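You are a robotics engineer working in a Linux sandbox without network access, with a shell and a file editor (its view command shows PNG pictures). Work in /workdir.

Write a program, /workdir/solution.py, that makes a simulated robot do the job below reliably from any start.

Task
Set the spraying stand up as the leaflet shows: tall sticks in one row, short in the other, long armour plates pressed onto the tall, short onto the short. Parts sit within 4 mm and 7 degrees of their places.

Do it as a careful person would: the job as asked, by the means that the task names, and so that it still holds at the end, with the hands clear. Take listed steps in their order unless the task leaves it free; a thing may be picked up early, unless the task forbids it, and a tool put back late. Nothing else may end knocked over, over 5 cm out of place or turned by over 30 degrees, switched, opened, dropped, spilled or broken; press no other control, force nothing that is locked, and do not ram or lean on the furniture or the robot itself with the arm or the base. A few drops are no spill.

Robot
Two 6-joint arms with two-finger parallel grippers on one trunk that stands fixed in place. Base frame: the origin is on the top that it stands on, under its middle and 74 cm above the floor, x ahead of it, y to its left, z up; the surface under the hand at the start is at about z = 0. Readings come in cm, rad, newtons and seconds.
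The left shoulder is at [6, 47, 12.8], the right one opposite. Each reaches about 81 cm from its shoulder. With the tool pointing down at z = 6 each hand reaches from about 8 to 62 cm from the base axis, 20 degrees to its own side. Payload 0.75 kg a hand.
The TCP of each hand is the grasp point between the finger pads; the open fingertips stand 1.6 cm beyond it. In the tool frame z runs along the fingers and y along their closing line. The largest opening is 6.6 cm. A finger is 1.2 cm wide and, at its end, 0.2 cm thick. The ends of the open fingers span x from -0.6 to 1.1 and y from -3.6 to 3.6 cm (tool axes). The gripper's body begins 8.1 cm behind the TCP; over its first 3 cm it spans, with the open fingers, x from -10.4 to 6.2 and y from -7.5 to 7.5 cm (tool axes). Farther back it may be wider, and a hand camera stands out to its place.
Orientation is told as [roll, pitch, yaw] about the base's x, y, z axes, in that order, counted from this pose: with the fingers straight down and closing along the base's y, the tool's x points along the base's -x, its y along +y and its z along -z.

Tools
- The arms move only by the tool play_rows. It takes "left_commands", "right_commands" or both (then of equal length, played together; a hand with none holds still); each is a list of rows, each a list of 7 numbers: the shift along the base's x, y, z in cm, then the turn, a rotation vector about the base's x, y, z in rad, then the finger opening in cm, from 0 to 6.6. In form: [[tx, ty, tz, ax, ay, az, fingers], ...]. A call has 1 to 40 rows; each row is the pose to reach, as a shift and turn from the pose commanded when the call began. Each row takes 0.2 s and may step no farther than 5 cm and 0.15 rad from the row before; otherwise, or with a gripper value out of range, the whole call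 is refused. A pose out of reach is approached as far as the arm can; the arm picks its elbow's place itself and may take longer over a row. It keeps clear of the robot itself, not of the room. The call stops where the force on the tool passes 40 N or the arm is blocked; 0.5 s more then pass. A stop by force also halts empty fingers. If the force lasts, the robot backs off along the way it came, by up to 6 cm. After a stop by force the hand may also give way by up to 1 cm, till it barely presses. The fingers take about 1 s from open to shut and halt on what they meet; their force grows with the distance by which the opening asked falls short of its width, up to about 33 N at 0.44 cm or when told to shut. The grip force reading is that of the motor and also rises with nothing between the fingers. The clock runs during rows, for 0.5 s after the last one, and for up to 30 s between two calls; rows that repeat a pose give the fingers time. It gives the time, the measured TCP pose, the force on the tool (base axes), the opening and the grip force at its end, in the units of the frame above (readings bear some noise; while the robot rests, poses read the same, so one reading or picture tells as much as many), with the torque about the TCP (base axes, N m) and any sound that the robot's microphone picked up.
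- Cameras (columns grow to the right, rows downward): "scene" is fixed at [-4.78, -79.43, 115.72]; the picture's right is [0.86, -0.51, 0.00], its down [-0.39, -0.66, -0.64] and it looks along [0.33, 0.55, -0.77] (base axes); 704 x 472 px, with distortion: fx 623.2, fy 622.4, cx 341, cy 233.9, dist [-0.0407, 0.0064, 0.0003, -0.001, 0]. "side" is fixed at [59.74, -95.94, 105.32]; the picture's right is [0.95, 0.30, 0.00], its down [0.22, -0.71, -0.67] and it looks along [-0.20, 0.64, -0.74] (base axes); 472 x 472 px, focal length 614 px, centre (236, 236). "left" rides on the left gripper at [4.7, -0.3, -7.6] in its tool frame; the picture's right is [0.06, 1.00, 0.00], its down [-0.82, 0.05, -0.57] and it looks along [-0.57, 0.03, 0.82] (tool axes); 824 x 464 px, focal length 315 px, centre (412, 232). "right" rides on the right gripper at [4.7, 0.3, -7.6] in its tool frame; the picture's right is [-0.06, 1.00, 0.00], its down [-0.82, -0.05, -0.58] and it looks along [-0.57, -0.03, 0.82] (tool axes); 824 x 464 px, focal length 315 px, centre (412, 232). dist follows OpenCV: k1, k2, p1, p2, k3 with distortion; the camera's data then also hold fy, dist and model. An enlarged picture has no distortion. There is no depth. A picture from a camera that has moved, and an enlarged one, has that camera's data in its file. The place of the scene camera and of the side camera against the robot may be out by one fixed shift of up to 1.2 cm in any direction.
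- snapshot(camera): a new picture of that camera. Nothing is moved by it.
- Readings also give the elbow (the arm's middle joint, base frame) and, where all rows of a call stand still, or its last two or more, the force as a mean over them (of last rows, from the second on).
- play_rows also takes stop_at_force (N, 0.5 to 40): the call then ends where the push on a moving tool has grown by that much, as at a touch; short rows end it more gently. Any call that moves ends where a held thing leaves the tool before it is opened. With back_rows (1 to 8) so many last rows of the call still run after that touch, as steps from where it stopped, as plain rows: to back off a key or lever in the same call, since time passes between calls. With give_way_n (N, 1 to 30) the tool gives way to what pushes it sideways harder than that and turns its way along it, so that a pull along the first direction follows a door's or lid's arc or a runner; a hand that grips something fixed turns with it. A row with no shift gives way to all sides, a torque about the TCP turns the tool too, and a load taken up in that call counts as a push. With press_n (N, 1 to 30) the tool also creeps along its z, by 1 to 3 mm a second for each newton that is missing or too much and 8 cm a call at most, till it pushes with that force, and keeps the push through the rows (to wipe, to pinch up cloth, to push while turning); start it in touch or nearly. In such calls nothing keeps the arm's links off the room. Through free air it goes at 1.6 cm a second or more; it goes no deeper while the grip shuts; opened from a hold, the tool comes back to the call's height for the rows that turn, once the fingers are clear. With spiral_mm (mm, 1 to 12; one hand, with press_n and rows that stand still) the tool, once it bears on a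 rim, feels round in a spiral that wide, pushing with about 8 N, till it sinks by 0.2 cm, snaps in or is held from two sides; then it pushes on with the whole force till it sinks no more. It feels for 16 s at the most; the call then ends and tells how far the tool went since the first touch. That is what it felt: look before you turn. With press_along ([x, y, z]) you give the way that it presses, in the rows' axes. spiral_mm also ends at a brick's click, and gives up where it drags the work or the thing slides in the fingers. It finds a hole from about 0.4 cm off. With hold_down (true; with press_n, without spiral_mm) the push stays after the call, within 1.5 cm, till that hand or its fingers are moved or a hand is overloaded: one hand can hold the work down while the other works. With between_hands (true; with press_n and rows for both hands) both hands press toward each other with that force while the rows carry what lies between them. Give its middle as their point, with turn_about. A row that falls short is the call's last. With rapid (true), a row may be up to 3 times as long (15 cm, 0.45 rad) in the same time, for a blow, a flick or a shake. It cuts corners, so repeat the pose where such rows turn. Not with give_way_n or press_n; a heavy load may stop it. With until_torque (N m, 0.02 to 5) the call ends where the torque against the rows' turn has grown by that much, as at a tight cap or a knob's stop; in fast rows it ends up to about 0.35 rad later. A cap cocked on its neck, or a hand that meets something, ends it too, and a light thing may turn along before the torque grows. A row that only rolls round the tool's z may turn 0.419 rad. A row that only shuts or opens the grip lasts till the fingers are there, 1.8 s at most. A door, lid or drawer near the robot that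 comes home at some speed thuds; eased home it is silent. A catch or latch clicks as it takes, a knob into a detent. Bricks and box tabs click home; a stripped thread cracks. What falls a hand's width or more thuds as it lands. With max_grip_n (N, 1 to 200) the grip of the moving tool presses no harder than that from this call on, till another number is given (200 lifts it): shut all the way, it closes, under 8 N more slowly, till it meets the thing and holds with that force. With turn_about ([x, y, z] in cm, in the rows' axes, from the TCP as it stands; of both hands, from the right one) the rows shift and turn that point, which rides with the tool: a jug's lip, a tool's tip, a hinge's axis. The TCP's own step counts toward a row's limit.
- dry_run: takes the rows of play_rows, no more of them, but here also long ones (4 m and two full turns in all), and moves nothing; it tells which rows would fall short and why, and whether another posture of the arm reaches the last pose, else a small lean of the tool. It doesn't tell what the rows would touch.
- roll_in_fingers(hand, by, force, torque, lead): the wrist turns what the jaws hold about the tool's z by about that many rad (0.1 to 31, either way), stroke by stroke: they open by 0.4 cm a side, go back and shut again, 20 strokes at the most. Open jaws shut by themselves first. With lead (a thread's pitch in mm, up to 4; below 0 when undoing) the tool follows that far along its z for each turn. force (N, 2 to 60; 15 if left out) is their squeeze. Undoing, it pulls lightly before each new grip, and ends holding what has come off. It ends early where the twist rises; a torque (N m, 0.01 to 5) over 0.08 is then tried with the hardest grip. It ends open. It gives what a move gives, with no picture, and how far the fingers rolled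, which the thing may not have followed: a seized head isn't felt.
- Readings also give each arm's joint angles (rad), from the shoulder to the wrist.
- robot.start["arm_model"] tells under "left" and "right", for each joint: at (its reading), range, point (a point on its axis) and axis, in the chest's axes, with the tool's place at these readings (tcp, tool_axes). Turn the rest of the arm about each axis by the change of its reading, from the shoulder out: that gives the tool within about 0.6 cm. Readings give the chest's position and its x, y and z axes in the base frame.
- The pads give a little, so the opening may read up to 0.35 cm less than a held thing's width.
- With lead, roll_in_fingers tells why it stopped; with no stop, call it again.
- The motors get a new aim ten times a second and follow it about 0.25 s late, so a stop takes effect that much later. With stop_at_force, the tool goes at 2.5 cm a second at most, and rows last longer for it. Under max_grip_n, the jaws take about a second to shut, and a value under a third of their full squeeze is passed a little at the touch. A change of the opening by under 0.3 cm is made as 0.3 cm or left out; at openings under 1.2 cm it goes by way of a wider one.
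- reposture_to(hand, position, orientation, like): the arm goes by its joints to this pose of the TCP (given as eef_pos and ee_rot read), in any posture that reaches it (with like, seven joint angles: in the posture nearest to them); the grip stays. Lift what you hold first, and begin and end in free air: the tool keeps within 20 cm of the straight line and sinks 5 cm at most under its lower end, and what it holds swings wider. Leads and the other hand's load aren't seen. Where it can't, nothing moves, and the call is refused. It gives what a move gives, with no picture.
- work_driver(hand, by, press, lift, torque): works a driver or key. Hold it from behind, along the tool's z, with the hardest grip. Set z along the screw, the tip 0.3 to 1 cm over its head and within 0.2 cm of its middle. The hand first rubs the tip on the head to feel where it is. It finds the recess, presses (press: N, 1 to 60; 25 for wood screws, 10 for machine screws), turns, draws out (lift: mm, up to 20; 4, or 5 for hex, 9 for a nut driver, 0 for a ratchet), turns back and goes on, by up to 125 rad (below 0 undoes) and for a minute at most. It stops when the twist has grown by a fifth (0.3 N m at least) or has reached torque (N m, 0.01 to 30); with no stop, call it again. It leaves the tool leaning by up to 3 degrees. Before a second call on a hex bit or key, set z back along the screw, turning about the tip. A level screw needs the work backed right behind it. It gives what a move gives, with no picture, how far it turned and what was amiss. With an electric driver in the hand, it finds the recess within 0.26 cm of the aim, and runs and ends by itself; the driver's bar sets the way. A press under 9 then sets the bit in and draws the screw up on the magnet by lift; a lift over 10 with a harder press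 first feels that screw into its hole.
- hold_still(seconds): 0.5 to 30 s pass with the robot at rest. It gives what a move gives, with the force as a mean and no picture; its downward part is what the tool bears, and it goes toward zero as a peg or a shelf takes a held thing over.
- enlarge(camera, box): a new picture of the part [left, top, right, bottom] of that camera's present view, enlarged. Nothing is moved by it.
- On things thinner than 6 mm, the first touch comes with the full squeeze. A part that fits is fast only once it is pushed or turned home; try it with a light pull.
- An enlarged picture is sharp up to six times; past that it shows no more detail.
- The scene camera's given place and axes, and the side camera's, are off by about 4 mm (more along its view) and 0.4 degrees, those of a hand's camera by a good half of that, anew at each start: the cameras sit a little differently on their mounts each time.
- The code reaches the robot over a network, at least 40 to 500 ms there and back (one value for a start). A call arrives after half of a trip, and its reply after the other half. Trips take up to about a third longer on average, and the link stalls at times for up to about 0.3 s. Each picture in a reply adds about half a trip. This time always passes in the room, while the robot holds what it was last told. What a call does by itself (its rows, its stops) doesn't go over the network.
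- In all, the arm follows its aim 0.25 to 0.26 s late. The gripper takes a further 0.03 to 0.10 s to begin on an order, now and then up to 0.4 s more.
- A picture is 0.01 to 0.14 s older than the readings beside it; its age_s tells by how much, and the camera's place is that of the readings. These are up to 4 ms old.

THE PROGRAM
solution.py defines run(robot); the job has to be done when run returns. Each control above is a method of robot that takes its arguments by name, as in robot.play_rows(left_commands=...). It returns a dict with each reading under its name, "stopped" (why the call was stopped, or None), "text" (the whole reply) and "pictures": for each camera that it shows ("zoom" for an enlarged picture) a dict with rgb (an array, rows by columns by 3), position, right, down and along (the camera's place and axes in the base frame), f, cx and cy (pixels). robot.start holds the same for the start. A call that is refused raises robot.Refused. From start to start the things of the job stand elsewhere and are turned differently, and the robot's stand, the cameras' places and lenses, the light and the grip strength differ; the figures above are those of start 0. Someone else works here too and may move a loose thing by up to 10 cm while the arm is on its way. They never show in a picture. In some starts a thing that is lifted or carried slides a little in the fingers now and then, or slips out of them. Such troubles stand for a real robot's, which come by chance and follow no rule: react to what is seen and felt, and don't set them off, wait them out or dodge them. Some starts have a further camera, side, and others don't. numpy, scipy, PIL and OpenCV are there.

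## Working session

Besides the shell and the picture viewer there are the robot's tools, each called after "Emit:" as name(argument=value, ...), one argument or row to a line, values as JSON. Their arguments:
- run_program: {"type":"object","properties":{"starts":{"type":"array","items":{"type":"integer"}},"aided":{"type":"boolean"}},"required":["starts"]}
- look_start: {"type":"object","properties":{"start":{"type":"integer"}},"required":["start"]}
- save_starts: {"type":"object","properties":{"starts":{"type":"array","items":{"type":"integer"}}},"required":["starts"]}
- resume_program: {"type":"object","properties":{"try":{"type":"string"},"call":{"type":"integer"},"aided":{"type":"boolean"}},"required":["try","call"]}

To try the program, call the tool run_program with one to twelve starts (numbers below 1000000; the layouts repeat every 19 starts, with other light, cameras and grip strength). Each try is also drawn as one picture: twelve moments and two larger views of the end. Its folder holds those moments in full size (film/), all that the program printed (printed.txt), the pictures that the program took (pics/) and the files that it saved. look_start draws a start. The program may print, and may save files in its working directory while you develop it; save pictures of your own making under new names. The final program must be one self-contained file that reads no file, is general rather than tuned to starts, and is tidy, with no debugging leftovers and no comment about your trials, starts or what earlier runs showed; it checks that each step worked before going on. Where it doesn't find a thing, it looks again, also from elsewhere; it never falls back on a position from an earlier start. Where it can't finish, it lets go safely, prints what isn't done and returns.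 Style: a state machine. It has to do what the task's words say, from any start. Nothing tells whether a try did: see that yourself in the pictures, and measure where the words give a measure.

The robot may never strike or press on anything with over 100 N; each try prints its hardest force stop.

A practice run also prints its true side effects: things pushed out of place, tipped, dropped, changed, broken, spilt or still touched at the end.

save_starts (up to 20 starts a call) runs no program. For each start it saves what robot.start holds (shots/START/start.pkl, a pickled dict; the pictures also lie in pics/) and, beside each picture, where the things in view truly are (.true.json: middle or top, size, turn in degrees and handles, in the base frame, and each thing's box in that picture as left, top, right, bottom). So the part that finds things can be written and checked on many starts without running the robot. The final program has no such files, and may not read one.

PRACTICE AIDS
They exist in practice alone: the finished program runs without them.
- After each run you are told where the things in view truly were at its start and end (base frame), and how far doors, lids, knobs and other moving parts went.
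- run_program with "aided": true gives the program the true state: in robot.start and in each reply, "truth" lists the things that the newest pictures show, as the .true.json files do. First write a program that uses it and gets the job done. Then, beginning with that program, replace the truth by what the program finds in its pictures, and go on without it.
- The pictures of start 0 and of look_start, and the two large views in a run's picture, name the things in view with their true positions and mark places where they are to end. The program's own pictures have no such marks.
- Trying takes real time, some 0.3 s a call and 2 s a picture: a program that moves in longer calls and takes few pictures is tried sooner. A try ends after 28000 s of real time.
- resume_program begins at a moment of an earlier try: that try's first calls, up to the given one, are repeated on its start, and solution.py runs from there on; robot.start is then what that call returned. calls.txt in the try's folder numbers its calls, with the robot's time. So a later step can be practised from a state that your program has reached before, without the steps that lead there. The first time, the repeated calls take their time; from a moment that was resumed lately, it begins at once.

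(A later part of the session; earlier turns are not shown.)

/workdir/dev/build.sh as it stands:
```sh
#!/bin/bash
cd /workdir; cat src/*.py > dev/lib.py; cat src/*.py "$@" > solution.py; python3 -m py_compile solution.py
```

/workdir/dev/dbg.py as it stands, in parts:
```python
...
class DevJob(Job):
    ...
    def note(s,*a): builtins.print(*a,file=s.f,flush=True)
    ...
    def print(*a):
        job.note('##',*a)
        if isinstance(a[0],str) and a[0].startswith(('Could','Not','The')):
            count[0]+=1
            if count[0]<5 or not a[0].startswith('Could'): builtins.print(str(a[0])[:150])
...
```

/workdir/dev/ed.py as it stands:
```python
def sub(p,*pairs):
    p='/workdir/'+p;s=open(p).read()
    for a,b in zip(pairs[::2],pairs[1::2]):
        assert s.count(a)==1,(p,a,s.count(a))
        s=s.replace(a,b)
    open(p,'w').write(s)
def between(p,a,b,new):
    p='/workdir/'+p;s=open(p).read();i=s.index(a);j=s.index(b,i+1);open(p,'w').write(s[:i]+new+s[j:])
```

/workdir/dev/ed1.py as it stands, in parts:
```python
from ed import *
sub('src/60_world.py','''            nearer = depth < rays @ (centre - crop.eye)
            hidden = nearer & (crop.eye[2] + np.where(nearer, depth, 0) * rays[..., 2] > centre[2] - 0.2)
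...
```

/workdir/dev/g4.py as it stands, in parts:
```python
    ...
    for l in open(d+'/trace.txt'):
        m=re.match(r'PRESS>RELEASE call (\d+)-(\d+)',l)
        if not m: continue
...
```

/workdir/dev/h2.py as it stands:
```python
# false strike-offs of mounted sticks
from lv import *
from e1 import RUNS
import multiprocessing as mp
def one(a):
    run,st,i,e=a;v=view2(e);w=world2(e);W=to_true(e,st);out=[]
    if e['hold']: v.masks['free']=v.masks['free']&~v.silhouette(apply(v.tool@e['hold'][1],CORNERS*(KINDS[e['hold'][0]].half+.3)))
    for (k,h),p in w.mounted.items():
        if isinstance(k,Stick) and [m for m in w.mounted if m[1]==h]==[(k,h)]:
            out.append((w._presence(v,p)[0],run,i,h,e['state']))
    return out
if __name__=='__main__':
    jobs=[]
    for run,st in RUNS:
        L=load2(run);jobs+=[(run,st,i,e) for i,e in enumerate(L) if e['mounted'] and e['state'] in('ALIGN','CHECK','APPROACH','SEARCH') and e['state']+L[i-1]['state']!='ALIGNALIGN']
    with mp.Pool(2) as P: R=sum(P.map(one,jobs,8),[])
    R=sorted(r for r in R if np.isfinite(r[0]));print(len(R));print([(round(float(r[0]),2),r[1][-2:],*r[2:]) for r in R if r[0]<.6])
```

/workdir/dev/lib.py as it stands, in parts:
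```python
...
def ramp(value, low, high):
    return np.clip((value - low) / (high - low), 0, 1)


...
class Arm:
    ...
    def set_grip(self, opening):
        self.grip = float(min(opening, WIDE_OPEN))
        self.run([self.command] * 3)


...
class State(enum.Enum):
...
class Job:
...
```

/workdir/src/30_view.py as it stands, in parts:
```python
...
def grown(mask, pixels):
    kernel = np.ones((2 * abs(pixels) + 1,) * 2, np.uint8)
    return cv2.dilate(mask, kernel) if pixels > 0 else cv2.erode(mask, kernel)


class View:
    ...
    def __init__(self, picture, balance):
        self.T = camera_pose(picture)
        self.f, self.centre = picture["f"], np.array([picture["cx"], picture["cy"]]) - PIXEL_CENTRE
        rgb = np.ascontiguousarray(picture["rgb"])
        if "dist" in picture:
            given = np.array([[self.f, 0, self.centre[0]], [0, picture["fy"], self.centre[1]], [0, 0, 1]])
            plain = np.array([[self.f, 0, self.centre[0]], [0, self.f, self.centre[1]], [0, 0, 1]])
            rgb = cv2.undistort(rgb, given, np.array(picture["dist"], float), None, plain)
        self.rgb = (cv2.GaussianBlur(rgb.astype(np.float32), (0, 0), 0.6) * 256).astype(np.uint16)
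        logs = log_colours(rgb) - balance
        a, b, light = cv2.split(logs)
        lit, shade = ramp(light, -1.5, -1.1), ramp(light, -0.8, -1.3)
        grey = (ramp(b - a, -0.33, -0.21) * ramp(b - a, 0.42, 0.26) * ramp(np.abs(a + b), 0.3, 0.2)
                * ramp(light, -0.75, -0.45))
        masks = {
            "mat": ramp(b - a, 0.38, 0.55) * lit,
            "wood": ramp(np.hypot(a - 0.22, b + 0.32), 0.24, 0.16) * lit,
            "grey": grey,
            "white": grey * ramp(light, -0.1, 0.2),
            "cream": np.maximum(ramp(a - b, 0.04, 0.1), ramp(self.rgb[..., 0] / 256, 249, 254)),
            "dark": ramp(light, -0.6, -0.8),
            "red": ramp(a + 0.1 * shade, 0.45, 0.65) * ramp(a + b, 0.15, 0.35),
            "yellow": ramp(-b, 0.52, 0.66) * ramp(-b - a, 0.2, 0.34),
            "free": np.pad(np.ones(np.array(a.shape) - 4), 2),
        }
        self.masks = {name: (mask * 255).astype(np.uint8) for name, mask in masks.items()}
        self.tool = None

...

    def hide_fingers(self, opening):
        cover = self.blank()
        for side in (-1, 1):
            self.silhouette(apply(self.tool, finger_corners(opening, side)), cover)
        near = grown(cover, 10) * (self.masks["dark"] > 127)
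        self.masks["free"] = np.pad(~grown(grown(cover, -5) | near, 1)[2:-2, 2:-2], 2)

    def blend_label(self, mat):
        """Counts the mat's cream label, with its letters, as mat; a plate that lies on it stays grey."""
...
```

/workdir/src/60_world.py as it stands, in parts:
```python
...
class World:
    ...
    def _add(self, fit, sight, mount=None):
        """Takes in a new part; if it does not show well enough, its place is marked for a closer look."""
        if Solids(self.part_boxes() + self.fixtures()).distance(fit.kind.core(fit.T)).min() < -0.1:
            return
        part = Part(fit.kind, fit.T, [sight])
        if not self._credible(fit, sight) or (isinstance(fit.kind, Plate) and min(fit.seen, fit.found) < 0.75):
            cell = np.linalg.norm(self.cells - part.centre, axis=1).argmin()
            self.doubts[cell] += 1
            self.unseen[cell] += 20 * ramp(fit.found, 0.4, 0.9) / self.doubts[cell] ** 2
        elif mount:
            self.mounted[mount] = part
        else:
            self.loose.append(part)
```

View /workdir/v/z.png

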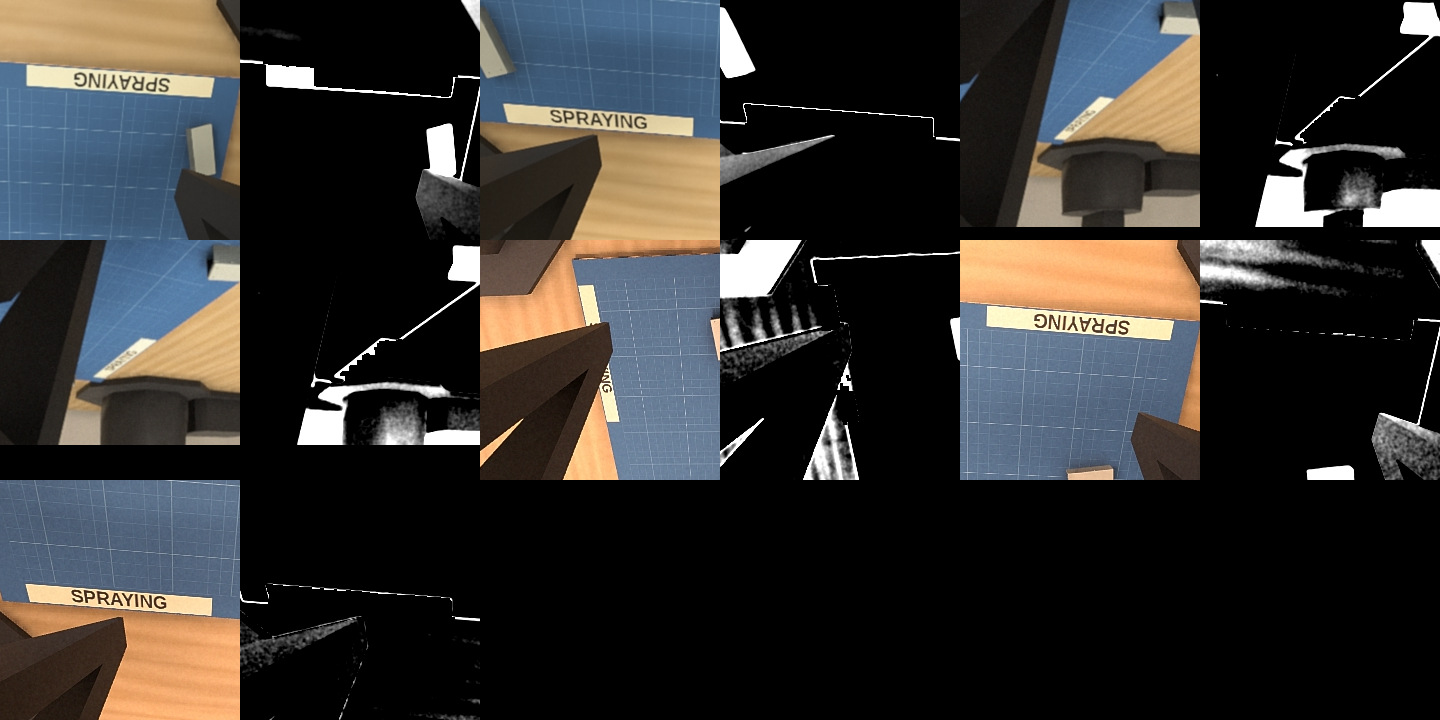

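```bash
cd /workdir/dev; python - <<'E'
from ed import *
between('src/30_view.py','        lit, shade = ramp','            "white"','''        lit, shade, red = ramp(light, -1.5, -1.1), ramp(light, -0.8, -1.3), self.rgb[..., 0] / np.float32(256)
        unclipped = a + ramp(red, 225, 245) * np.maximum(-0.8 * b - a, 0)
        grey = (ramp(b - unclipped, -0.33, -0.21) * ramp(b - a, 0.42, 0.26) * ramp(np.abs(unclipped + b), 0.3, 0.2)
                * ramp(light, -0.75, -0.45))
        masks = {
            "mat": ramp(b - a, 0.38, 0.55) * lit,
            "wood": ramp(np.hypot(unclipped - 0.22, b + 0.32), 0.24, 0.16) * lit,
            "grey": grey,
''')
sub('src/30_view.py','''np.maximum(ramp(a - b, 0.04, 0.1), ramp(self.rgb[..., 0] / 256, 249, 254)),''','''np.max([ramp(a - b, 0.04, 0.09), ramp(red, 249, 254), ramp(light, 0.82, 0.88)], 0),''',
'''        near = grown(cover, 10) * (self.masks["dark"] > 127)
''','''        near = grown(cover, 10) * (self.masks["dark"] > 127)
        height, width = cover.shape
        near[int(0.65 * height):, :width // 5] = near[int(0.65 * height):, -width // 5:] = 255
''','''    def hide_fingers(self, opening):
''','''    def hide_fingers(self, opening):
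        """Masks out the fingers and, in the lower corners, their carriage."""
''')
sub('src/60_world.py','''(isinstance(fit.kind, Plate) and min(fit.seen, fit.found) < 0.75)''','''(isinstance(fit.kind, Plate) and (fit.seen < 0.75 or fit.found < 0.7))''')
E
./build.sh >/dev/null; python e1.py; python h2.py
cat > fault.py <<'E'
class FaultJob(DevJob):
    """Practice only: lets go of some parts in mid-air to exercise the recovery."""
    def __init__(s,robot):
        super().__init__(robot);s.picks=0
        g=np.random.default_rng(int(abs(robot.start['left_eef_pos'][0])*1000+abs(robot.start['right_eef_pos'][1])*100))
        s.plan={int(g.integers(1,5)):g.choice(['CARRY','ALIGN']),int(g.integers(6,10)):g.choice(['CARRY','ALIGN']),int(g.integers(11,19)):g.choice(['CARRY','ALIGN'])}
    def step(s,state):
        if state is State.GRIP: s.picks+=1
        if s.hold and s.plan.get(s.picks)==state.name:
            del s.plan[s.picks];builtins.print('drop',s.hold.kind.name,state.name);s.note('## DROP')
            s.arm.set_grip(s.arm.opening+1.2);s.arm.set_grip(0)
        return super().step(state)
DevJob=FaultJob
Job.MAX_TROUBLES=25
E
```

```text
6 9 flat {'ok': 17, 'miss': 13, 'pose': 2}
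6 9 tilt {'miss': 2, 'ok': 2}
6 9 side {'ok': 2, 'pose': 1}
6 9 ph {'phantom': 3}
9 14 flat {'kind': 5, 'ok': 67, 'pose': 1, 'miss': 4}
9 14 tilt {'miss': 1, 'ok': 3}
9 14 side {'miss': 1, 'ok': 8}
9 14 ph {'phantom': 3}
14 99 flat {'ok': 231, 'kind': 2, 'pose': 1}
14 99 tilt {'ok': 13}
14 99 side {'ok': 20, 'miss': 1, 'att': 2}
14 99 ph {'phantom': 1}
{('24', (47.1, 38.3, 0.9)): (0, 3), ('24', (47.0, 17.8, 0.9)): (1, 2), ('24', (22.6, -0.1, 1.7)): (0, 2), ('26', (52.7, 27.8, 0.9)): (3, 0), ('26', (30.4, 7.5, 1.7)): (1, 0), ('28', (47.0, -1.7, 0.9)): (1, 0), ('28', (19.5, -2.4, 1.7)): (5, 1), ('28', (19.5, -2.5, 1.7)): (2, 0), ('28', (13.7, -30.7, 0.9)): (1, 0), ('28', (19.4, -5.1, 1.7)): (2, 0), ('30', (19.2, -7.3, 0.9)): (5, 1)}
330
[(0.25, '29', 115, 6, 'CHECK'), (0.38, '30', 124, 5, 'APPROACH'), (0.57, '35', 105, 5, 'APPROACH')]
```

```bash
cd /workdir; dev/build.sh dev/dbg.py dev/fault.py; rm -rf src_019; cp -r src src_019; python -c "import solution"
```

```text
(no output)
```

Emit:
run_program(
  starts=[37,38,39,41,42,44,46,48,50,51],
  aided=true,
)

```text
start 37: the program ran to its end; ended at 1877 s after 1134 calls; force stops 1, the hardest at 40 N; side effects: none; picture: runs/019_start37/film.png
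truly, at the start (base frame, cm): tall painting stick middle [44.0, 19.0, 6.1], turned -90.0 degrees; tall painting stick middle [44.0, 24.0, 6.1], turned -90.0 degrees; tall painting stick middle [44.0, 29.0, 6.1], turned -90.0 degrees; tall painting stick middle [44.0, 34.0, 6.1], turned -90.0 degrees; short painting stick middle [44.0, -19.0, 4.6], turned -90.0 degrees; short painting stick middle [44.0, -24.0, 4.6], turned -90.0 degrees; short painting stick middle [44.0, -29.0, 4.6], turned -90.0 degrees; short painting stick middle [44.0, -34.0, 4.6], turned -90.0 degrees; long bent armour plate middle [31.5, 20.9, 1.5], turned -11.0 degrees; long bent armour plate middle [40.1, 25.7, 1.5], turned -93.0 degrees; long bent armour plate middle [14.6, -4.9, 0.7], turned 108.0 degrees; long bent armour plate middle [13.3, 5.8, 0.7], turned 149.0 degrees; short bent armour plate middle [38.7, 15.9, 1.5], turned 17.0 degrees; short bent armour plate middle [32.9, -30.7, 1.5], turned 11.0 degrees; short bent armour plate middle [25.5, -0.5, 1.5], turned 59.0 degrees; short bent armour plate middle [19.9, -27.7, 1.3], turned 147.0 degrees
truly, at the end (base frame, cm): tall painting stick middle [44.2, -8.1, 6.5], turned 114.0 degrees; tall painting stick middle [44.2, 8.1, 6.5], turned 5.0 degrees; tall painting stick middle [44.2, 2.7, 6.5], turned -116.0 degrees; tall painting stick middle [44.2, -2.7, 6.5], turned -158.0 degrees; short painting stick middle [38.8, 8.1, 5.0], turned -23.0 degrees; short painting stick middle [38.8, -2.7, 5.0], turned -64.0 degrees; short painting stick middle [29.1, -4.0, 1.4], turned -95.0 degrees; short painting stick middle [38.8, 2.7, 5.0], turned -120.0 degrees; long bent armour plate middle [44.2, 2.7, 11.2], turned 90.0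 degrees; long bent armour plate middle [44.2, 8.1, 11.2], turned -91.0 degrees; long bent armour plate middle [44.2, -2.7, 11.2], turned -98.0 degrees; long bent armour plate middle [44.2, -8.1, 11.2], turned -132.0 degrees; short bent armour plate middle [38.7, 15.9, 1.5], turned 17.0 degrees; short bent armour plate middle [33.8, -6.4, 1.5], turned 82.0 degrees; short bent armour plate middle [27.4, 0.0, 1.5], turned 0.0 degrees; short bent armour plate middle [19.6, -27.7, 1.2], turned 146.0 degrees
drop tall stick CARRY
Could not bring the part over its place: the tall stick does not show in the fingers
Could not close the fingers on the part: the long plate is not where it was
drop long plate CARRY
Could not bring the part over its place: the long plate does not show in the fingers
drop short stick CARRY
Could not bring the part over its place: the short stick does not show in the fingers
Not done: short plate 1, short plate 2, short plate 3, short plate 4
real 3440 cpu 143 troubles 27

start 38: the program ran to its end; ended at 951 s after 547 calls; force stops 0; side effects: none; picture: runs/019_start38/film.png
truly, at the start (base frame, cm): tall painting stick middle [44.0, 9.0, 6.1], turned -90.0 degrees; tall painting stick middle [44.0, 14.0, 6.1], turned -90.0 degrees; tall painting stick middle [44.0, 19.0, 6.1], turned -90.0 degrees; tall painting stick middle [44.0, 24.0, 6.1], turned -90.0 degrees; short painting stick middle [44.0, -29.0, 4.6], turned -90.0 degrees; short painting stick middle [44.0, -34.0, 4.6], turned -90.0 degrees; short painting stick middle [44.0, -39.0, 4.6], turned -90.0 degrees; short painting stick middle [44.0, -44.0, 4.6], turned -90.0 degrees; long bent armour plate middle [35.1, 4.6, 1.5], turned -14.0 degrees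; long bent armour plate middle [48.5, 31.5, 1.0], turned -19.0 degrees; long bent armour plate middle [15.6, -7.0, 0.7], turned -141.0 degrees; long bent armour plate middle [25.6, 23.4, 1.5], turned 119.0 degrees; short bent armour plate middle [38.7, -24.5, 1.5], turned 83.0 degrees; short bent armour plate middle [46.2, -48.2, 1.5], turned 133.0 degrees; short bent armour plate middle [23.2, -6.7, 1.5], turned 99.0 degrees; short bent armour plate middle [27.6, -32.7, 1.5], turned 81.0 degrees
truly, at the end (base frame, cm): tall painting stick middle [44.1, -18.1, 6.5], turned 131.0 degrees; tall painting stick middle [44.1, -12.8, 6.5], turned -167.0 degrees; tall painting stick middle [44.1, -7.4, 6.5], turned -168.0 degrees; tall painting stick middle [44.1, -1.9, 6.5], turned -116.0 degrees; short painting stick middle [38.7, -18.2, 5.0], turned -103.0 degrees; short painting stick middle [38.7, -12.8, 5.0], turned -119.0 degrees; short painting stick middle [38.7, -7.4, 5.0], turned -122.0 degrees; short painting stick middle [38.7, -2.0, 5.0], turned -74.0 degrees; long bent armour plate middle [44.1, -12.8, 11.2], turned 90.0 degrees; long bent armour plate middle [44.1, -7.4, 11.2], turned -90.0 degrees; long bent armour plate middle [44.1, -1.9, 11.2], turned 90.0 degrees; long bent armour plate middle [44.1, -18.1, 11.2], turned 88.0 degrees; short bent armour plate middle [38.7, -18.2, 8.2], turned 90.0 degrees; short bent armour plate middle [38.7, -7.4, 8.2], turned -90.0 degrees; short bent armour plate middle [38.7, -2.0, 8.2], turned 90.0 degrees; short bent armour plate middle [38.7, -12.8, 8.2], turned 91.0 degrees
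drop tall stick ALIGN
Could not line the part up just above its place: the tall stick does not show in the fingers
drop long plate CARRY
Could not bring the part over its place: the long plate does not show in the fingers
drop long plate CARRY
Could not bring the part over its place: the long plate does not show in the fingers
The stand is set up.
real 1577 cpu 112 troubles 3

start 39: the program ran to its end; ended at 258 s after 141 calls; force stops 0; side effects: none; picture: runs/019_start39/film.png
truly, at the start (base frame, cm): tall painting stick middle [44.0, 14.0, 6.1], turned -90.0 degrees; tall painting stick middle [44.0, 19.0, 6.1], turned -90.0 degrees; tall painting stick middle [44.0, 24.0, 6.1], turned -90.0 degrees; tall painting stick middle [44.0, 29.0, 6.1], turned -90.0 degrees; short painting stick middle [44.0, -24.0, 4.6], turned -90.0 degrees; short painting stick middle [44.0, -29.0, 4.6], turned -90.0 degrees; short painting stick middle [44.0, -34.0, 4.6], turned -90.0 degrees; short painting stick middle [44.0, -39.0, 4.6], turned -90.0 degrees; long bent armour plate middle [39.4, 10.6, 1.5], turned -24.0 degrees; long bent armour plate middle [36.6, 22.6, 1.5], turned -140.0 degrees; long bent armour plate middle [19.0, -15.4, 1.1], turned -20.0 degrees; long bent armour plate middle [29.9, 9.1, 1.5], turned 1.0 degrees; short bent armour plate middle [40.9, -22.0, 1.5], turned 89.0 degrees; short bent armour plate middle [30.9, -42.6, 1.5], turned -150.0 degrees; short bent armour plate middle [23.4, -22.9, 1.5], turned -75.0 degrees; short bent armour plate middle [23.0, -36.0, 1.5], turned 29.0 degrees
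truly, at the end (base frame, cm): tall painting stick middle [44.3, -13.1, 6.5], turned -171.0 degrees; tall painting stick middle [45.1, -11.6, 3.8], turned 22.0 degrees; tall painting stick middle [43.4, 10.1, 1.4], turned 61.0 degrees; tall painting stick middle [44.3, -2.2, 6.5], turned 94.0 degrees; short painting stick middle [44.0, -24.0, 4.6], turned -90.0 degrees; short painting stick middle [44.0, -29.0, 4.6], turned -90.0 degrees; short painting stick middle [44.0, -34.0, 4.6], turned -90.0 degrees; short painting stick middle [44.0, -39.0, 4.6], turned -90.0 degrees; long bent armour plate middle [39.2, 10.5, 1.5], turned -27.0 degrees; long bent armour plate middle [36.6, 22.6, 1.5], turned -140.0 degrees; long bent armour plate middle [19.0, -15.4, 1.1], turned -20.0 degrees; long bent armour plate middle [29.9, 9.1, 1.5], turned 1.0 degrees; short bent armour plate middle [40.9, -22.0, 1.5], turned 89.0 degrees; short bent armour plate middle [30.9, -42.6, 1.5], turned -150.0 degrees; short bent armour plate middle [23.4, -22.9, 1.5], turned -75.0 degrees; short bent armour plate middle [23.0, -36.0, 1.5], turned 30.0 degrees
drop tall stick ALIGN
Could not line the part up just above its place: the tall stick does not show in the fingers
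Could not decide which part goes where next: no tall stick is in sight and in reach
Could not decide which part goes where next: no tall stick is in sight and in reach
Could not decide which part goes where next: no tall stick is in sight and in reach
Not done: tall stick 4, long plate 1, long plate 2, long plate 3, long plate 4, short stick 1, short stick 2, short stick 3, short stick 4, short plat
real 452 cpu 43 troubles 31

start 41: the program ran to its end; ended at 869 s after 389 calls; force stops 0; side effects: none; picture: runs/019_start41/film.png
truly, at the start (base frame, cm): tall painting stick middle [44.0, 19.0, 6.1], turned -90.0 degrees; tall painting stick middle [44.0, 24.0, 6.1], turned -90.0 degrees; tall painting stick middle [44.0, 29.0, 6.1], turned -90.0 degrees; tall painting stick middle [44.0, 34.0, 6.1], turned -90.0 degrees; short painting stick middle [44.0, -19.0, 4.6], turned -90.0 degrees; short painting stick middle [44.0, -24.0, 4.6], turned -90.0 degrees; short painting stick middle [44.0, -29.0, 4.6], turned -90.0 degrees; short painting stick middle [44.0, -34.0, 4.6], turned -90.0 degrees; long bent armour plate middle [48.3, 16.0, 1.5], turned 71.0 degrees; long bent armour plate middle [31.6, 37.7, 1.5], turned 63.0 degrees; long bent armour plate middle [22.7, 22.3, 1.5], turned 138.0 degrees; long bent armour plate middle [27.0, 1.4, 1.5], turned 35.0 degrees; short bent armour plate middle [44.5, -14.8, 1.5], turned -143.0 degrees; short bent armour plate middle [51.5, -30.3, 1.0], turned -89.0 degrees; short bent armour plate middle [26.1, 8.8, 1.5], turned 76.0 degrees; short bent armour plate middle [24.0, -25.1, 1.5], turned -17.0 degrees
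truly, at the end (base frame, cm): tall painting stick middle [51.3, -6.0, 0.6], turned 1.0 degrees; tall painting stick middle [44.2, -2.7, 6.5], turned 108.0 degrees; tall painting stick middle [44.2, 2.7, 6.5], turned 48.0 degrees; tall painting stick middle [44.2, 8.1, 6.5], turned -64.0 degrees; short painting stick middle [44.0, -19.0, 4.6], turned -90.0 degrees; short painting stick middle [44.0, -24.0, 4.6], turned -90.0 degrees; short painting stick middle [44.0, -29.0, 4.6], turned -90.0 degrees; short painting stick middle [44.0, -34.0, 4.6], turned -90.0 degrees; long bent armour plate middle [48.3, 16.0, 1.5], turned 71.0 degrees; long bent armour plate middle [44.2, 2.7, 11.2], turned 65.0 degrees; long bent armour plate middle [24.6, 0.0, 1.5], turned 180.0 degrees; long bent armour plate middle [44.2, -2.7, 11.2], turned 91.0 degrees; short bent armour plate middle [29.8, -9.8, 1.5], turned -120.0 degrees; short bent armour plate middle [51.5, -30.3, 1.0], turned -90.0 degrees; short bent armour plate middle [26.1, 8.8, 1.5], turned 76.0 degrees; short bent armour plate middle [24.0, -25.1, 1.5], turned -17.0 degrees
drop short plate ALIGN
Could not line the part up just above its place: the short plate does not show in the fingers
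drop long plate ALIGN
Could not line the part up just above its place: the long plate does not show in the fingers
Could not decide which part goes where next: no tall stick is in sight and in reach
Could not press a plate onto its stick: the long plate does not go onto its pin
Not done: tall stick 1, long plate 1, long plate 4, short stick 1, short stick 2, short stick 3, short stick 4, short plate 1, short plate 2, short pl
real 1343 cpu 97 troubles 28

start 42: the program ran to its end; ended at 1032 s after 545 calls; force stops 0; side effects: none; picture: runs/019_start42/film.png
truly, at the start (base frame, cm): tall painting stick middle [44.0, 14.0, 6.1], turned -90.0 degrees; tall painting stick middle [44.0, 19.0, 6.1], turned -90.0 degrees; tall painting stick middle [44.0, 24.0, 6.1], turned -90.0 degrees; tall painting stick middle [44.0, 29.0, 6.1], turned -90.0 degrees; short painting stick middle [44.0, -24.0, 4.6], turned -90.0 degrees; short painting stick middle [44.0, -29.0, 4.6], turned -90.0 degrees; short painting stick middle [44.0, -34.0, 4.6], turned -90.0 degrees; short painting stick middle [44.0, -39.0, 4.6], turned -90.0 degrees; long bent armour plate middle [48.8, 10.3, 1.5], turned 17.0 degrees; long bent armour plate middle [48.5, 29.0, 1.5], turned -104.0 degrees; long bent armour plate middle [23.6, 12.1, 1.5], turned -68.0 degrees; long bent armour plate middle [25.0, 31.0, 1.5], turned -83.0 degrees; short bent armour plate middle [32.4, 0.0, 1.5], turned -25.0 degrees; short bent armour plate middle [48.1, -40.4, 1.5], turned -4.0 degrees; short bent armour plate middle [21.2, -11.2, 1.5], turned 87.0 degrees; short bent armour plate middle [20.7, -29.8, 1.5], turned -22.0 degrees
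truly, at the end (base frame, cm): tall painting stick middle [44.2, -13.0, 6.5], turned 176.0 degrees; tall painting stick middle [44.2, -7.6, 6.5], turned -151.0 degrees; tall painting stick middle [51.3, 3.4, 0.6], turned 1.0 degrees; tall painting stick middle [44.1, 3.2, 6.5], turned 107.0 degrees; short painting stick middle [44.0, -24.0, 4.6], turned -90.0 degrees; short painting stick middle [44.0, -29.0, 4.6], turned -90.0 degrees; short painting stick middle [44.0, -34.0, 4.6], turned -90.0 degrees; short painting stick middle [44.0, -39.0, 4.6], turned -90.0 degrees; long bent armour plate middle [44.2, -7.6, 11.2], turned 88.0 degrees; long bent armour plate middle [24.5, 4.9, 1.5], turned -179.0 degrees; long bent armour plate middle [44.2, -13.0, 11.2], turned -89.0 degrees; long bent armour plate middle [21.9, -3.3, 1.5], turned -77.0 degrees; short bent armour plate middle [32.4, 0.0, 1.5], turned -25.0 degrees; short bent armour plate middle [48.1, -40.4, 1.5], turned -4.0 degrees; short bent armour plate middle [21.2, -11.2, 1.5], turned 87.0 degrees; short bent armour plate middle [20.7, -29.8, 1.5], turned -22.0 degrees
drop tall stick CARRY
Could not bring the part over its place: the tall stick does not show in the fingers
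Could not decide which part goes where next: no tall stick is in sight and in reach
drop long plate CARRY
Could not bring the part over its place: the long plate does not show in the fingers
Could not press a plate onto its stick: the long plate does not go onto its pin
Not done: tall stick 3, long plate 3, long plate 4, short stick 1, short stick 2, short stick 3, short stick 4, short plate 1, short plate 2, short pl
real 1462 cpu 158 troubles 28

start 44: the program ran to its end; ended at 1132 s after 704 calls; force stops 0; side effects: none; picture: runs/019_start44/film.png
truly, at the start (base frame, cm): tall painting stick middle [39.0, 19.0, 6.1], turned -90.0 degrees; tall painting stick middle [39.0, 24.0, 6.1], turned -90.0 degrees; tall painting stick middle [39.0, 29.0, 6.1], turned -90.0 degrees; tall painting stick middle [39.0, 34.0, 6.1], turned -90.0 degrees; short painting stick middle [39.0, -19.0, 4.6], turned -90.0 degrees; short painting stick middle [39.0, -24.0, 4.6], turned -90.0 degrees; short painting stick middle [39.0, -29.0, 4.6], turned -90.0 degrees; short painting stick middle [39.0, -34.0, 4.6], turned -90.0 degrees; long bent armour plate middle [26.3, -9.1, 1.5], turned 150.0 degrees; long bent armour plate middle [26.6, 39.2, 1.5], turned -12.0 degrees; long bent armour plate middle [22.6, 7.8, 1.5], turned -118.0 degrees; long bent armour plate middle [16.7, 16.4, 1.5], turned -46.0 degrees; short bent armour plate middle [26.5, -1.2, 1.5], turned 69.0 degrees; short bent armour plate middle [26.3, -34.2, 1.5], turned 84.0 degrees; short bent armour plate middle [23.0, -20.1, 1.5], turned -138.0 degrees; short bent armour plate middle [14.2, -23.9, 0.7], turned 74.0 degrees
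truly, at the end (base frame, cm): tall painting stick middle [39.1, 8.0, 6.5], turned 61.0 degrees; tall painting stick middle [39.1, -8.2, 6.5], turned -116.0 degrees; tall painting stick middle [39.0, 2.6, 6.5], turned -113.0 degrees; tall painting stick middle [39.1, -2.8, 6.5], turned -162.0 degrees; short painting stick middle [33.7, 8.0, 5.0], turned -145.0 degrees; short painting stick middle [33.7, -8.2, 5.0], turned -158.0 degrees; short painting stick middle [33.7, -2.8, 5.0], turned -133.0 degrees; short painting stick middle [33.7, 2.6, 5.0], turned -128.0 degrees; long bent armour plate middle [39.1, -8.2, 11.2], turned 91.0 degrees; long bent armour plate middle [39.0, 2.6, 11.2], turned -87.0 degrees; long bent armour plate middle [39.1, -2.8, 11.2], turned -89.0 degrees; long bent armour plate middle [39.1, 8.0, 11.2], turned -90.0 degrees; short bent armour plate middle [33.7, 8.0, 8.2], turned 92.0 degrees; short bent armour plate middle [33.7, -8.2, 8.2], turned 90.0 degrees; short bent armour plate middle [33.7, 2.6, 8.2], turned -90.0 degrees; short bent armour plate middle [33.7, -2.8, 8.2], turned 91.0 degrees
drop tall stick ALIGN
Could not line the part up just above its place: the tall stick does not show in the fingers
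drop tall stick CARRY
Could not bring the part over its place: the tall stick does not show in the fingers
drop short stick ALIGN
Could not line the part up just above its place: the short stick does not show in the fingers
Could not press a plate onto its stick: the short plate does not go onto its pin
The stand is set up.
real 1843 cpu 122 troubles 4

start 46: the program ran to its end; ended at 1204 s after 691 calls; force stops 0; side effects: none; picture: runs/019_start46/film.png
truly, at the start (base frame, cm): tall painting stick middle [44.0, 14.0, 6.1], turned -90.0 degrees; tall painting stick middle [44.0, 19.0, 6.1], turned -90.0 degrees; tall painting stick middle [44.0, 24.0, 6.1], turned -90.0 degrees; tall painting stick middle [44.0, 29.0, 6.1], turned -90.0 degrees; short painting stick middle [44.0, -24.0, 4.6], turned -90.0 degrees; short painting stick middle [44.0, -29.0, 4.6], turned -90.0 degrees; short painting stick middle [44.0, -34.0, 4.6], turned -90.0 degrees; short painting stick middle [44.0, -39.0, 4.6], turned -90.0 degrees; long bent armour plate middle [48.5, 16.5, 1.5], turned -170.0 degrees; long bent armour plate middle [40.4, 34.9, 1.5], turned -123.0 degrees; long bent armour plate middle [24.4, -2.3, 1.5], turned -36.0 degrees; long bent armour plate middle [26.7, 8.0, 1.5], turned 126.0 degrees; short bent armour plate middle [31.3, 1.0, 1.5], turned -11.0 degrees; short bent armour plate middle [37.1, -31.7, 1.5], turned -120.0 degrees; short bent armour plate middle [25.4, -12.4, 1.5], turned -105.0 degrees; short bent armour plate middle [29.3, -36.2, 1.5], turned -48.0 degrees
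truly, at the end (base frame, cm): tall painting stick middle [44.2, -13.2, 6.5], turned 136.0 degrees; tall painting stick middle [44.2, -7.8, 6.5], turned -148.0 degrees; tall painting stick middle [44.2, 3.0, 6.5], turned -108.0 degrees; tall painting stick middle [44.2, -2.4, 6.5], turned -104.0 degrees; short painting stick middle [44.0, -24.0, 4.6], turned -90.0 degrees; short painting stick middle [44.0, -29.0, 4.6], turned -90.0 degrees; short painting stick middle [44.0, -34.0, 4.6], turned -90.0 degrees; short painting stick middle [44.0, -39.0, 4.6], turned -90.0 degrees; long bent armour plate middle [48.5, 16.5, 1.5], turned -170.0 degrees; long bent armour plate middle [24.6, 5.0, 1.5], turned -60.0 degrees; long bent armour plate middle [44.2, 3.0, 11.3], turned -103.0 degrees; long bent armour plate middle [44.2, -2.4, 11.2], turned 90.0 degrees; short bent armour plate middle [31.3, 1.0, 1.5], turned -11.0 degrees; short bent armour plate middle [37.1, -31.7, 1.5], turned -120.0 degrees; short bent armour plate middle [25.4, -12.4, 1.5], turned -105.0 degrees; short bent armour plate middle [29.3, -36.2, 1.5], turned -48.0 degrees
drop tall stick ALIGN
drop long plate ALIGN
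Could not line the part up just above its place: the long plate does not show in the fingers
Could not press a plate onto its stick: the long plate does not go onto its pin
Could not press a plate onto its stick: the long plate does not go onto its pin
Could not press a plate onto its stick: the long plate does not go onto its pin
Not done: long plate 1, long plate 2, long plate 4, short stick 1, short stick 2, short stick 3, short stick 4, short plate 1, short plate 2, short pl
real 2549 cpu 103 troubles 26

start 48: the program ran to its end; ended at 1022 s after 511 calls; force stops 0; side effects: none; picture: runs/019_start48/film.png
truly, at the start (base frame, cm): tall painting stick middle [44.0, 19.0, 6.1], turned -90.0 degrees; tall painting stick middle [44.0, 24.0, 6.1], turned -90.0 degrees; tall painting stick middle [44.0, 29.0, 6.1], turned -90.0 degrees; tall painting stick middle [44.0, 34.0, 6.1], turned -90.0 degrees; short painting stick middle [44.0, -19.0, 4.6], turned -90.0 degrees; short painting stick middle [44.0, -24.0, 4.6], turned -90.0 degrees; short painting stick middle [44.0, -29.0, 4.6], turned -90.0 degrees; short painting stick middle [44.0, -34.0, 4.6], turned -90.0 degrees; long bent armour plate middle [38.9, 18.4, 1.5], turned 8.0 degrees; long bent armour plate middle [52.1, 38.3, 1.0], turned 120.0 degrees; long bent armour plate middle [23.5, 34.3, 1.5], turned 123.0 degrees; long bent armour plate middle [26.0, -2.2, 1.5], turned 62.0 degrees; short bent armour plate middle [35.6, -20.1, 1.5], turned 171.0 degrees; short bent armour plate middle [33.7, -34.8, 1.5], turned -155.0 degrees; short bent armour plate middle [24.1, -20.1, 1.5], turned 17.0 degrees; short bent armour plate middle [27.5, -34.1, 1.5], turned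 45.0 degrees
truly, at the end (base frame, cm): tall painting stick middle [44.1, -8.0, 6.5], turned -144.0 degrees; tall painting stick middle [44.1, 2.8, 6.5], turned -73.0 degrees; tall painting stick middle [44.1, 8.2, 6.5], turned -101.0 degrees; tall painting stick middle [44.1, -2.7, 6.5], turned -143.0 degrees; short painting stick middle [41.6, 1.7, 3.8], turned 165.0 degrees; short painting stick middle [38.7, 2.8, 5.0], turned 41.0 degrees; short painting stick middle [38.7, -8.1, 5.0], turned -104.0 degrees; short painting stick middle [38.7, -2.6, 5.0], turned 136.0 degrees; long bent armour plate middle [44.1, 2.8, 11.2], turned -87.0 degrees; long bent armour plate middle [44.1, 8.2, 11.2], turned -85.0 degrees; long bent armour plate middle [44.1, -8.0, 11.2], turned 93.0 degrees; long bent armour plate middle [44.1, -2.7, 11.2], turned 69.0 degrees; short bent armour plate middle [35.6, -20.1, 1.5], turned 171.0 degrees; short bent armour plate middle [33.7, -34.8, 1.5], turned -155.0 degrees; short bent armour plate middle [24.1, -20.1, 1.5], turned 17.0 degrees; short bent armour plate middle [27.5, -34.1, 1.5], turned 45.0 degrees
drop tall stick ALIGN
drop long plate ALIGN
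Could not line the part up just above its place: the long plate does not show in the fingers
drop short stick ALIGN
Could not line the part up just above its place: the short stick does not show in the fingers
Could not close the fingers on the part: the short stick is not where it was
Could not line the part up just above its place: the short stick does not show in the fingers
Not done: short stick 4, short plate 1, short plate 2, short plate 3, short plate 4
real 1699 cpu 99 troubles 30

start 50: the program ran to its end; ended at 413 s after 239 calls; force stops 0; side effects: none; picture: runs/019_start50/film.png
truly, at the start (base frame, cm): tall painting stick middle [39.0, 19.0, 6.1], turned -90.0 degrees; tall painting stick middle [39.0, 24.0, 6.1], turned -90.0 degrees; tall painting stick middle [39.0, 29.0, 6.1], turned -90.0 degrees; tall painting stick middle [39.0, 34.0, 6.1], turned -90.0 degrees; short painting stick middle [39.0, -19.0, 4.6], turned -90.0 degrees; short painting stick middle [39.0, -24.0, 4.6], turned -90.0 degrees; short painting stick middle [39.0, -29.0, 4.6], turned -90.0 degrees; short painting stick middle [39.0, -34.0, 4.6], turned -90.0 degrees; long bent armour plate middle [33.8, 15.4, 1.5], turned 25.0 degrees; long bent armour plate middle [46.6, 41.2, 0.7], turned -90.0 degrees; long bent armour plate middle [14.5, -3.3, 1.2], turned 44.0 degrees; long bent armour plate middle [8.5, 14.0, 0.7], turned -43.0 degrees; short bent armour plate middle [44.2, -18.7, 1.5], turned 24.0 degrees; short bent armour plate middle [35.1, -29.5, 1.5], turned -151.0 degrees; short bent armour plate middle [20.1, -9.8, 1.5], turned 131.0 degrees; short bent armour plate middle [18.8, -33.8, 1.5], turned 110.0 degrees
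truly, at the end (base frame, cm): tall painting stick middle [46.9, -2.9, 0.6], turned 1.0 degrees; tall painting stick middle [39.1, 8.1, 6.5], turned 159.0 degrees; tall painting stick middle [45.3, 6.0, 1.4], turned 35.0 degrees; tall painting stick middle [39.2, -2.7, 6.5], turned 169.0 degrees; short painting stick middle [39.0, -19.0, 4.6], turned -90.0 degrees; short painting stick middle [39.0, -24.0, 4.6], turned -90.0 degrees; short painting stick middle [39.0, -29.0, 4.6], turned -90.0 degrees; short painting stick middle [39.0, -34.0, 4.6], turned -90.0 degrees; long bent armour plate middle [33.8, 15.4, 1.5], turned 25.0 degrees; long bent armour plate middle [46.6, 41.2, 0.7], turned -90.0 degrees; long bent armour plate middle [14.4, -3.3, 1.2], turned 45.0 degrees; long bent armour plate middle [8.5, 14.0, 0.7], turned -43.0 degrees; short bent armour plate middle [44.2, -18.7, 1.5], turned 24.0 degrees; short bent armour plate middle [35.1, -29.5, 1.5], turned -151.0 degrees; short bent armour plate middle [20.1, -9.8, 1.5], turned 131.0 degrees; short bent armour plate middle [18.8, -33.8, 1.5], turned 110.0 degrees
drop tall stick ALIGN
Could not line the part up just above its place: the tall stick does not show in the fingers
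Could not close the fingers on the part: the tall stick is not where it was
Could not decide which part goes where next: no tall stick is in sight and in reach
Could not decide which part goes where next: no tall stick is in sight and in reach
Not done: tall stick 1, tall stick 3, long plate 1, long plate 2, long plate 3, long plate 4, short stick 1, short stick 2, short stick 3, short stick
real 681 cpu 62 troubles 26

start 51: the program ran to its end; ended at 372 s after 219 calls; force stops 0; side effects: none; picture: runs/019_start51/film.png
truly, at the start (base frame, cm): tall painting stick middle [39.0, 19.0, 6.1], turned -90.0 degrees; tall painting stick middle [39.0, 24.0, 6.1], turned -90.0 degrees; tall painting stick middle [39.0, 29.0, 6.1], turned -90.0 degrees; tall painting stick middle [39.0, 34.0, 6.1], turned -90.0 degrees; short painting stick middle [39.0, -19.0, 4.6], turned -90.0 degrees; short painting stick middle [39.0, -24.0, 4.6], turned -90.0 degrees; short painting stick middle [39.0, -29.0, 4.6], turned -90.0 degrees; short painting stick middle [39.0, -34.0, 4.6], turned -90.0 degrees; long bent armour plate middle [27.9, 10.2, 1.5], turned -90.0 degrees; long bent armour plate middle [28.8, 39.3, 1.5], turned 61.0 degrees; long bent armour plate middle [18.5, 19.4, 1.5], turned 12.0 degrees; long bent armour plate middle [19.4, 3.2, 1.5], turned 47.0 degrees; short bent armour plate middle [43.4, -14.7, 1.5], turned -16.0 degrees; short bent armour plate middle [37.0, -39.1, 1.5], turned -68.0 degrees; short bent armour plate middle [23.6, -7.4, 1.5], turned -124.0 degrees; short bent armour plate middle [15.9, -29.8, 1.5], turned 150.0 degrees
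truly, at the end (base frame, cm): tall painting stick middle [44.4, 21.5, 1.8], turned 74.0 degrees; tall painting stick middle [39.1, 8.2, 6.5], turned 67.0 degrees; tall painting stick middle [39.2, -2.6, 6.5], turned -100.0 degrees; tall painting stick middle [33.1, -15.6, 2.5], turned 169.0 degrees; short painting stick middle [39.0, -19.0, 4.6], turned -90.0 degrees; short painting stick middle [39.0, -24.0, 4.6], turned -90.0 degrees; short painting stick middle [39.0, -29.0, 4.6], turned -90.0 degrees; short painting stick middle [39.0, -34.0, 4.6], turned -90.0 degrees; long bent armour plate middle [27.9, 10.2, 1.5], turned -90.0 degrees; long bent armour plate middle [28.8, 39.3, 1.5], turned 61.0 degrees; long bent armour plate middle [18.5, 19.4, 1.5], turned 12.0 degrees; long bent armour plate middle [19.4, 3.2, 1.5], turned 47.0 degrees; short bent armour plate middle [43.4, -14.7, 1.5], turned -16.0 degrees; short bent armour plate middle [37.0, -39.1, 1.5], turned -68.0 degrees; short bent armour plate middle [23.6, -7.4, 1.5], turned -124.0 degrees; short bent armour plate middle [15.9, -29.8, 1.5], turned 150.0 degrees
drop tall stick ALIGN
Could not line the part up just above its place: the tall stick does not show in the fingers
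drop tall stick CARRY
Could not bring the part over its place: the tall stick does not show in the fingers
Could not decide which part goes where next: no tall stick is in sight and in reach
Could not decide which part goes where next: no tall stick is in sight and in reach
Not done: tall stick 3, long plate 1, long plate 2, long plate 3, long plate 4, short stick 1, short stick 2, short stick 3, short stick 4, short plat
real 664 cpu 53 troubles 26
```

```bash
cd /workdir/dev; sed -i "s/PRESS>RELEASE call/PRESS>\\\\w+ call/" g4.py; python g4.py 019 16 0 | cut -c1-300
```

```text
53 [  0.    0.    0.    0.    0.   30.4 326. ]
019_start42 277 r l 3 0.1 -0.1,-0.1 t1 J137 | 0.0 0.0,-0.1 t1 J168 | 0.0 0.0,-0.1 t1 J21 | 0.0 0.0,-0.1 t1* | 0.0 0.0,-0.1 t1 | 0.0 0.0,0.1 t0
019_start44 516 r s 7 1.0 0.1,0.1 t0 | 0.7 0.1,0.1 t0 | 0.1 0.1,0.2 t3 J169 | 0.0 0.1,0.3 t3 J125 | 0.0 0.2,0.3 t4* | 0.0 0.2,0.3 t4 | 0.0 0.0,0.0 t0
019_start41 281 r l 3 0.4 0.0,-0.2 t0 J48 | 0.0 -0.2,-0.4 t3 J27 | 0.0 -0.2,-0.3 t2 | 0.0 -0.2,-0.3 t3* | 0.0 -0.3,-0.3 t2 J1 | 0.0 0.0,-0.1 t0
019_start37 198 r l 3 0.9 -0.2,0.0 t0 | 0.1 -0.2,-0.2 t1 | 0.1 -0.1,-0.1 t1 | 0.0 -0.2,-0.2 t1 | 0.0 -0.2,-0.2 t1* | 0.0 -0.2,-0.2 t1 | 0.0 0.0,0.0 t0
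019_start37 225 r l 3 0.5 -0.1,0.0 t0 | 0.0 -0.3,-0.1 t1 | 0.0 -0.2,-0.1 t1* | 0.0 -0.2,-0.1 t1 | 0.0 0.0,0.0 t0
019_start37 260 l l 3 0.6 -0.3,0.1 t0 | 0.0 -0.4,0.4 t3* | 0.0 -0.4,0.4 t3 | 0.0 0.0,0.0 t0
019_start37 301 l l 3 0.6 0.0,-0.1 t0 | 0.1 0.0,0.0 t0 | 0.1 0.1,0.0 t0 | 0.0 0.0,0.1 t0 | 0.0 -0.1,0.1 t1 | 0.0 0.0,0.0 t0 | 0.0 0.0,0.0 t0* | 0.0 0.1,-0.1 t1 | 0.0 0.0,0.0 t0
019_start38 179 r l 3 0.7 -0.2,0.0 t0 | 0.1 -0.1,-0.2 t1 | 0.0 -0.1,-0.1 t1 | 0.0 -0.1,-0.2 t1 | 0.0 -0.1,-0.2 t1* | 0.0 -0.1,-0.2 t1 | 0.0 -0.1,0.0 t0
019_start38 220 r l 3 0.1 -0.3,-0.2 t2 | 0.1 -0.2,-0.2 t1 | 0.1 -0.2,-0.1 t1 | 0.0 -0.2,-0.1 t1 | 0.0 -0.2,-0.1 t1 | 0.0 -0.2,-0.1 t1 | 0.0 -0.2,-0.1 t1 | -0.1 -0.1,-0.1 t0* | 0.0 -0.1,-0.1 t1 | 0.0 -0.1,-0.1 t0
019_start38 270 r l 3 0.1 0.0,-0.1 t0 | 0.1 0.0,-0.1 t1 | 0.0 -0.1,-0.1 t1 | 0.0 0.0,-0.1 t0 | 0.0 -0.1,-0.1 t0 | 0.0 0.0,-0.1 t0* | 0.0 0.0,-0.1 t0 | 0.0 0.1,0.0 t0
019_start38 330 r l 3 0.0 -0.2,-0.2 t2* | 0.0 -0.2,-0.2 t2 | 0.0 0.0,-0.1 t0
019_start38 457 r s 7 0.5 0.0,0.0 t0 | 0.1 -0.1,-0.1 t2 | 0.0 0.0,-0.1 t1 | 0.0 -0.1,-0.1 t1 | 0.0 -0.1,-0.1 t2 | 0.0 0.0,-0.1 t1* | 0.0 -0.1,-0.1 t1 | 0.0 0.0,0.0 t0
019_start38 485 r s 7 0.1 -0.3,-0.5 t5 | 0.0 -0.3,-0.4 t4* | 0.0 -0.2,-0.4 t4 | 0.0 -0.1,0.0 t0
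019_start38 506 r s 7 0.0 -0.3,-0.4 t5 | 0.0 -0.1,-0.3 t3* | 0.0 -0.1,-0.3 t3 | 0.0 0.0,-0.1 t0
019_start38 534 r s 7 0.1 0.0,-0.2 t2 | 0.1 0.0,-0.1 t1 | 0.0 0.0,-0.1 t1 | 0.0 0.0,-0.2 t2 | -0.1 0.0,-0.1 t1* | 0.0 0.0,-0.1 t1 | 0.0 0.0,0.0 t0
019_start41 254 l l 3 0.1 -0.2,0.4 t2 | 0.0 -0.2,0.4 t2 | 0.0 -0.2,0.3 t2 | 0.0 -0.2,0.3 t2* | 0.0 -0.2,0.3 t2 | 0.0 -0.1,0.1 t0
```

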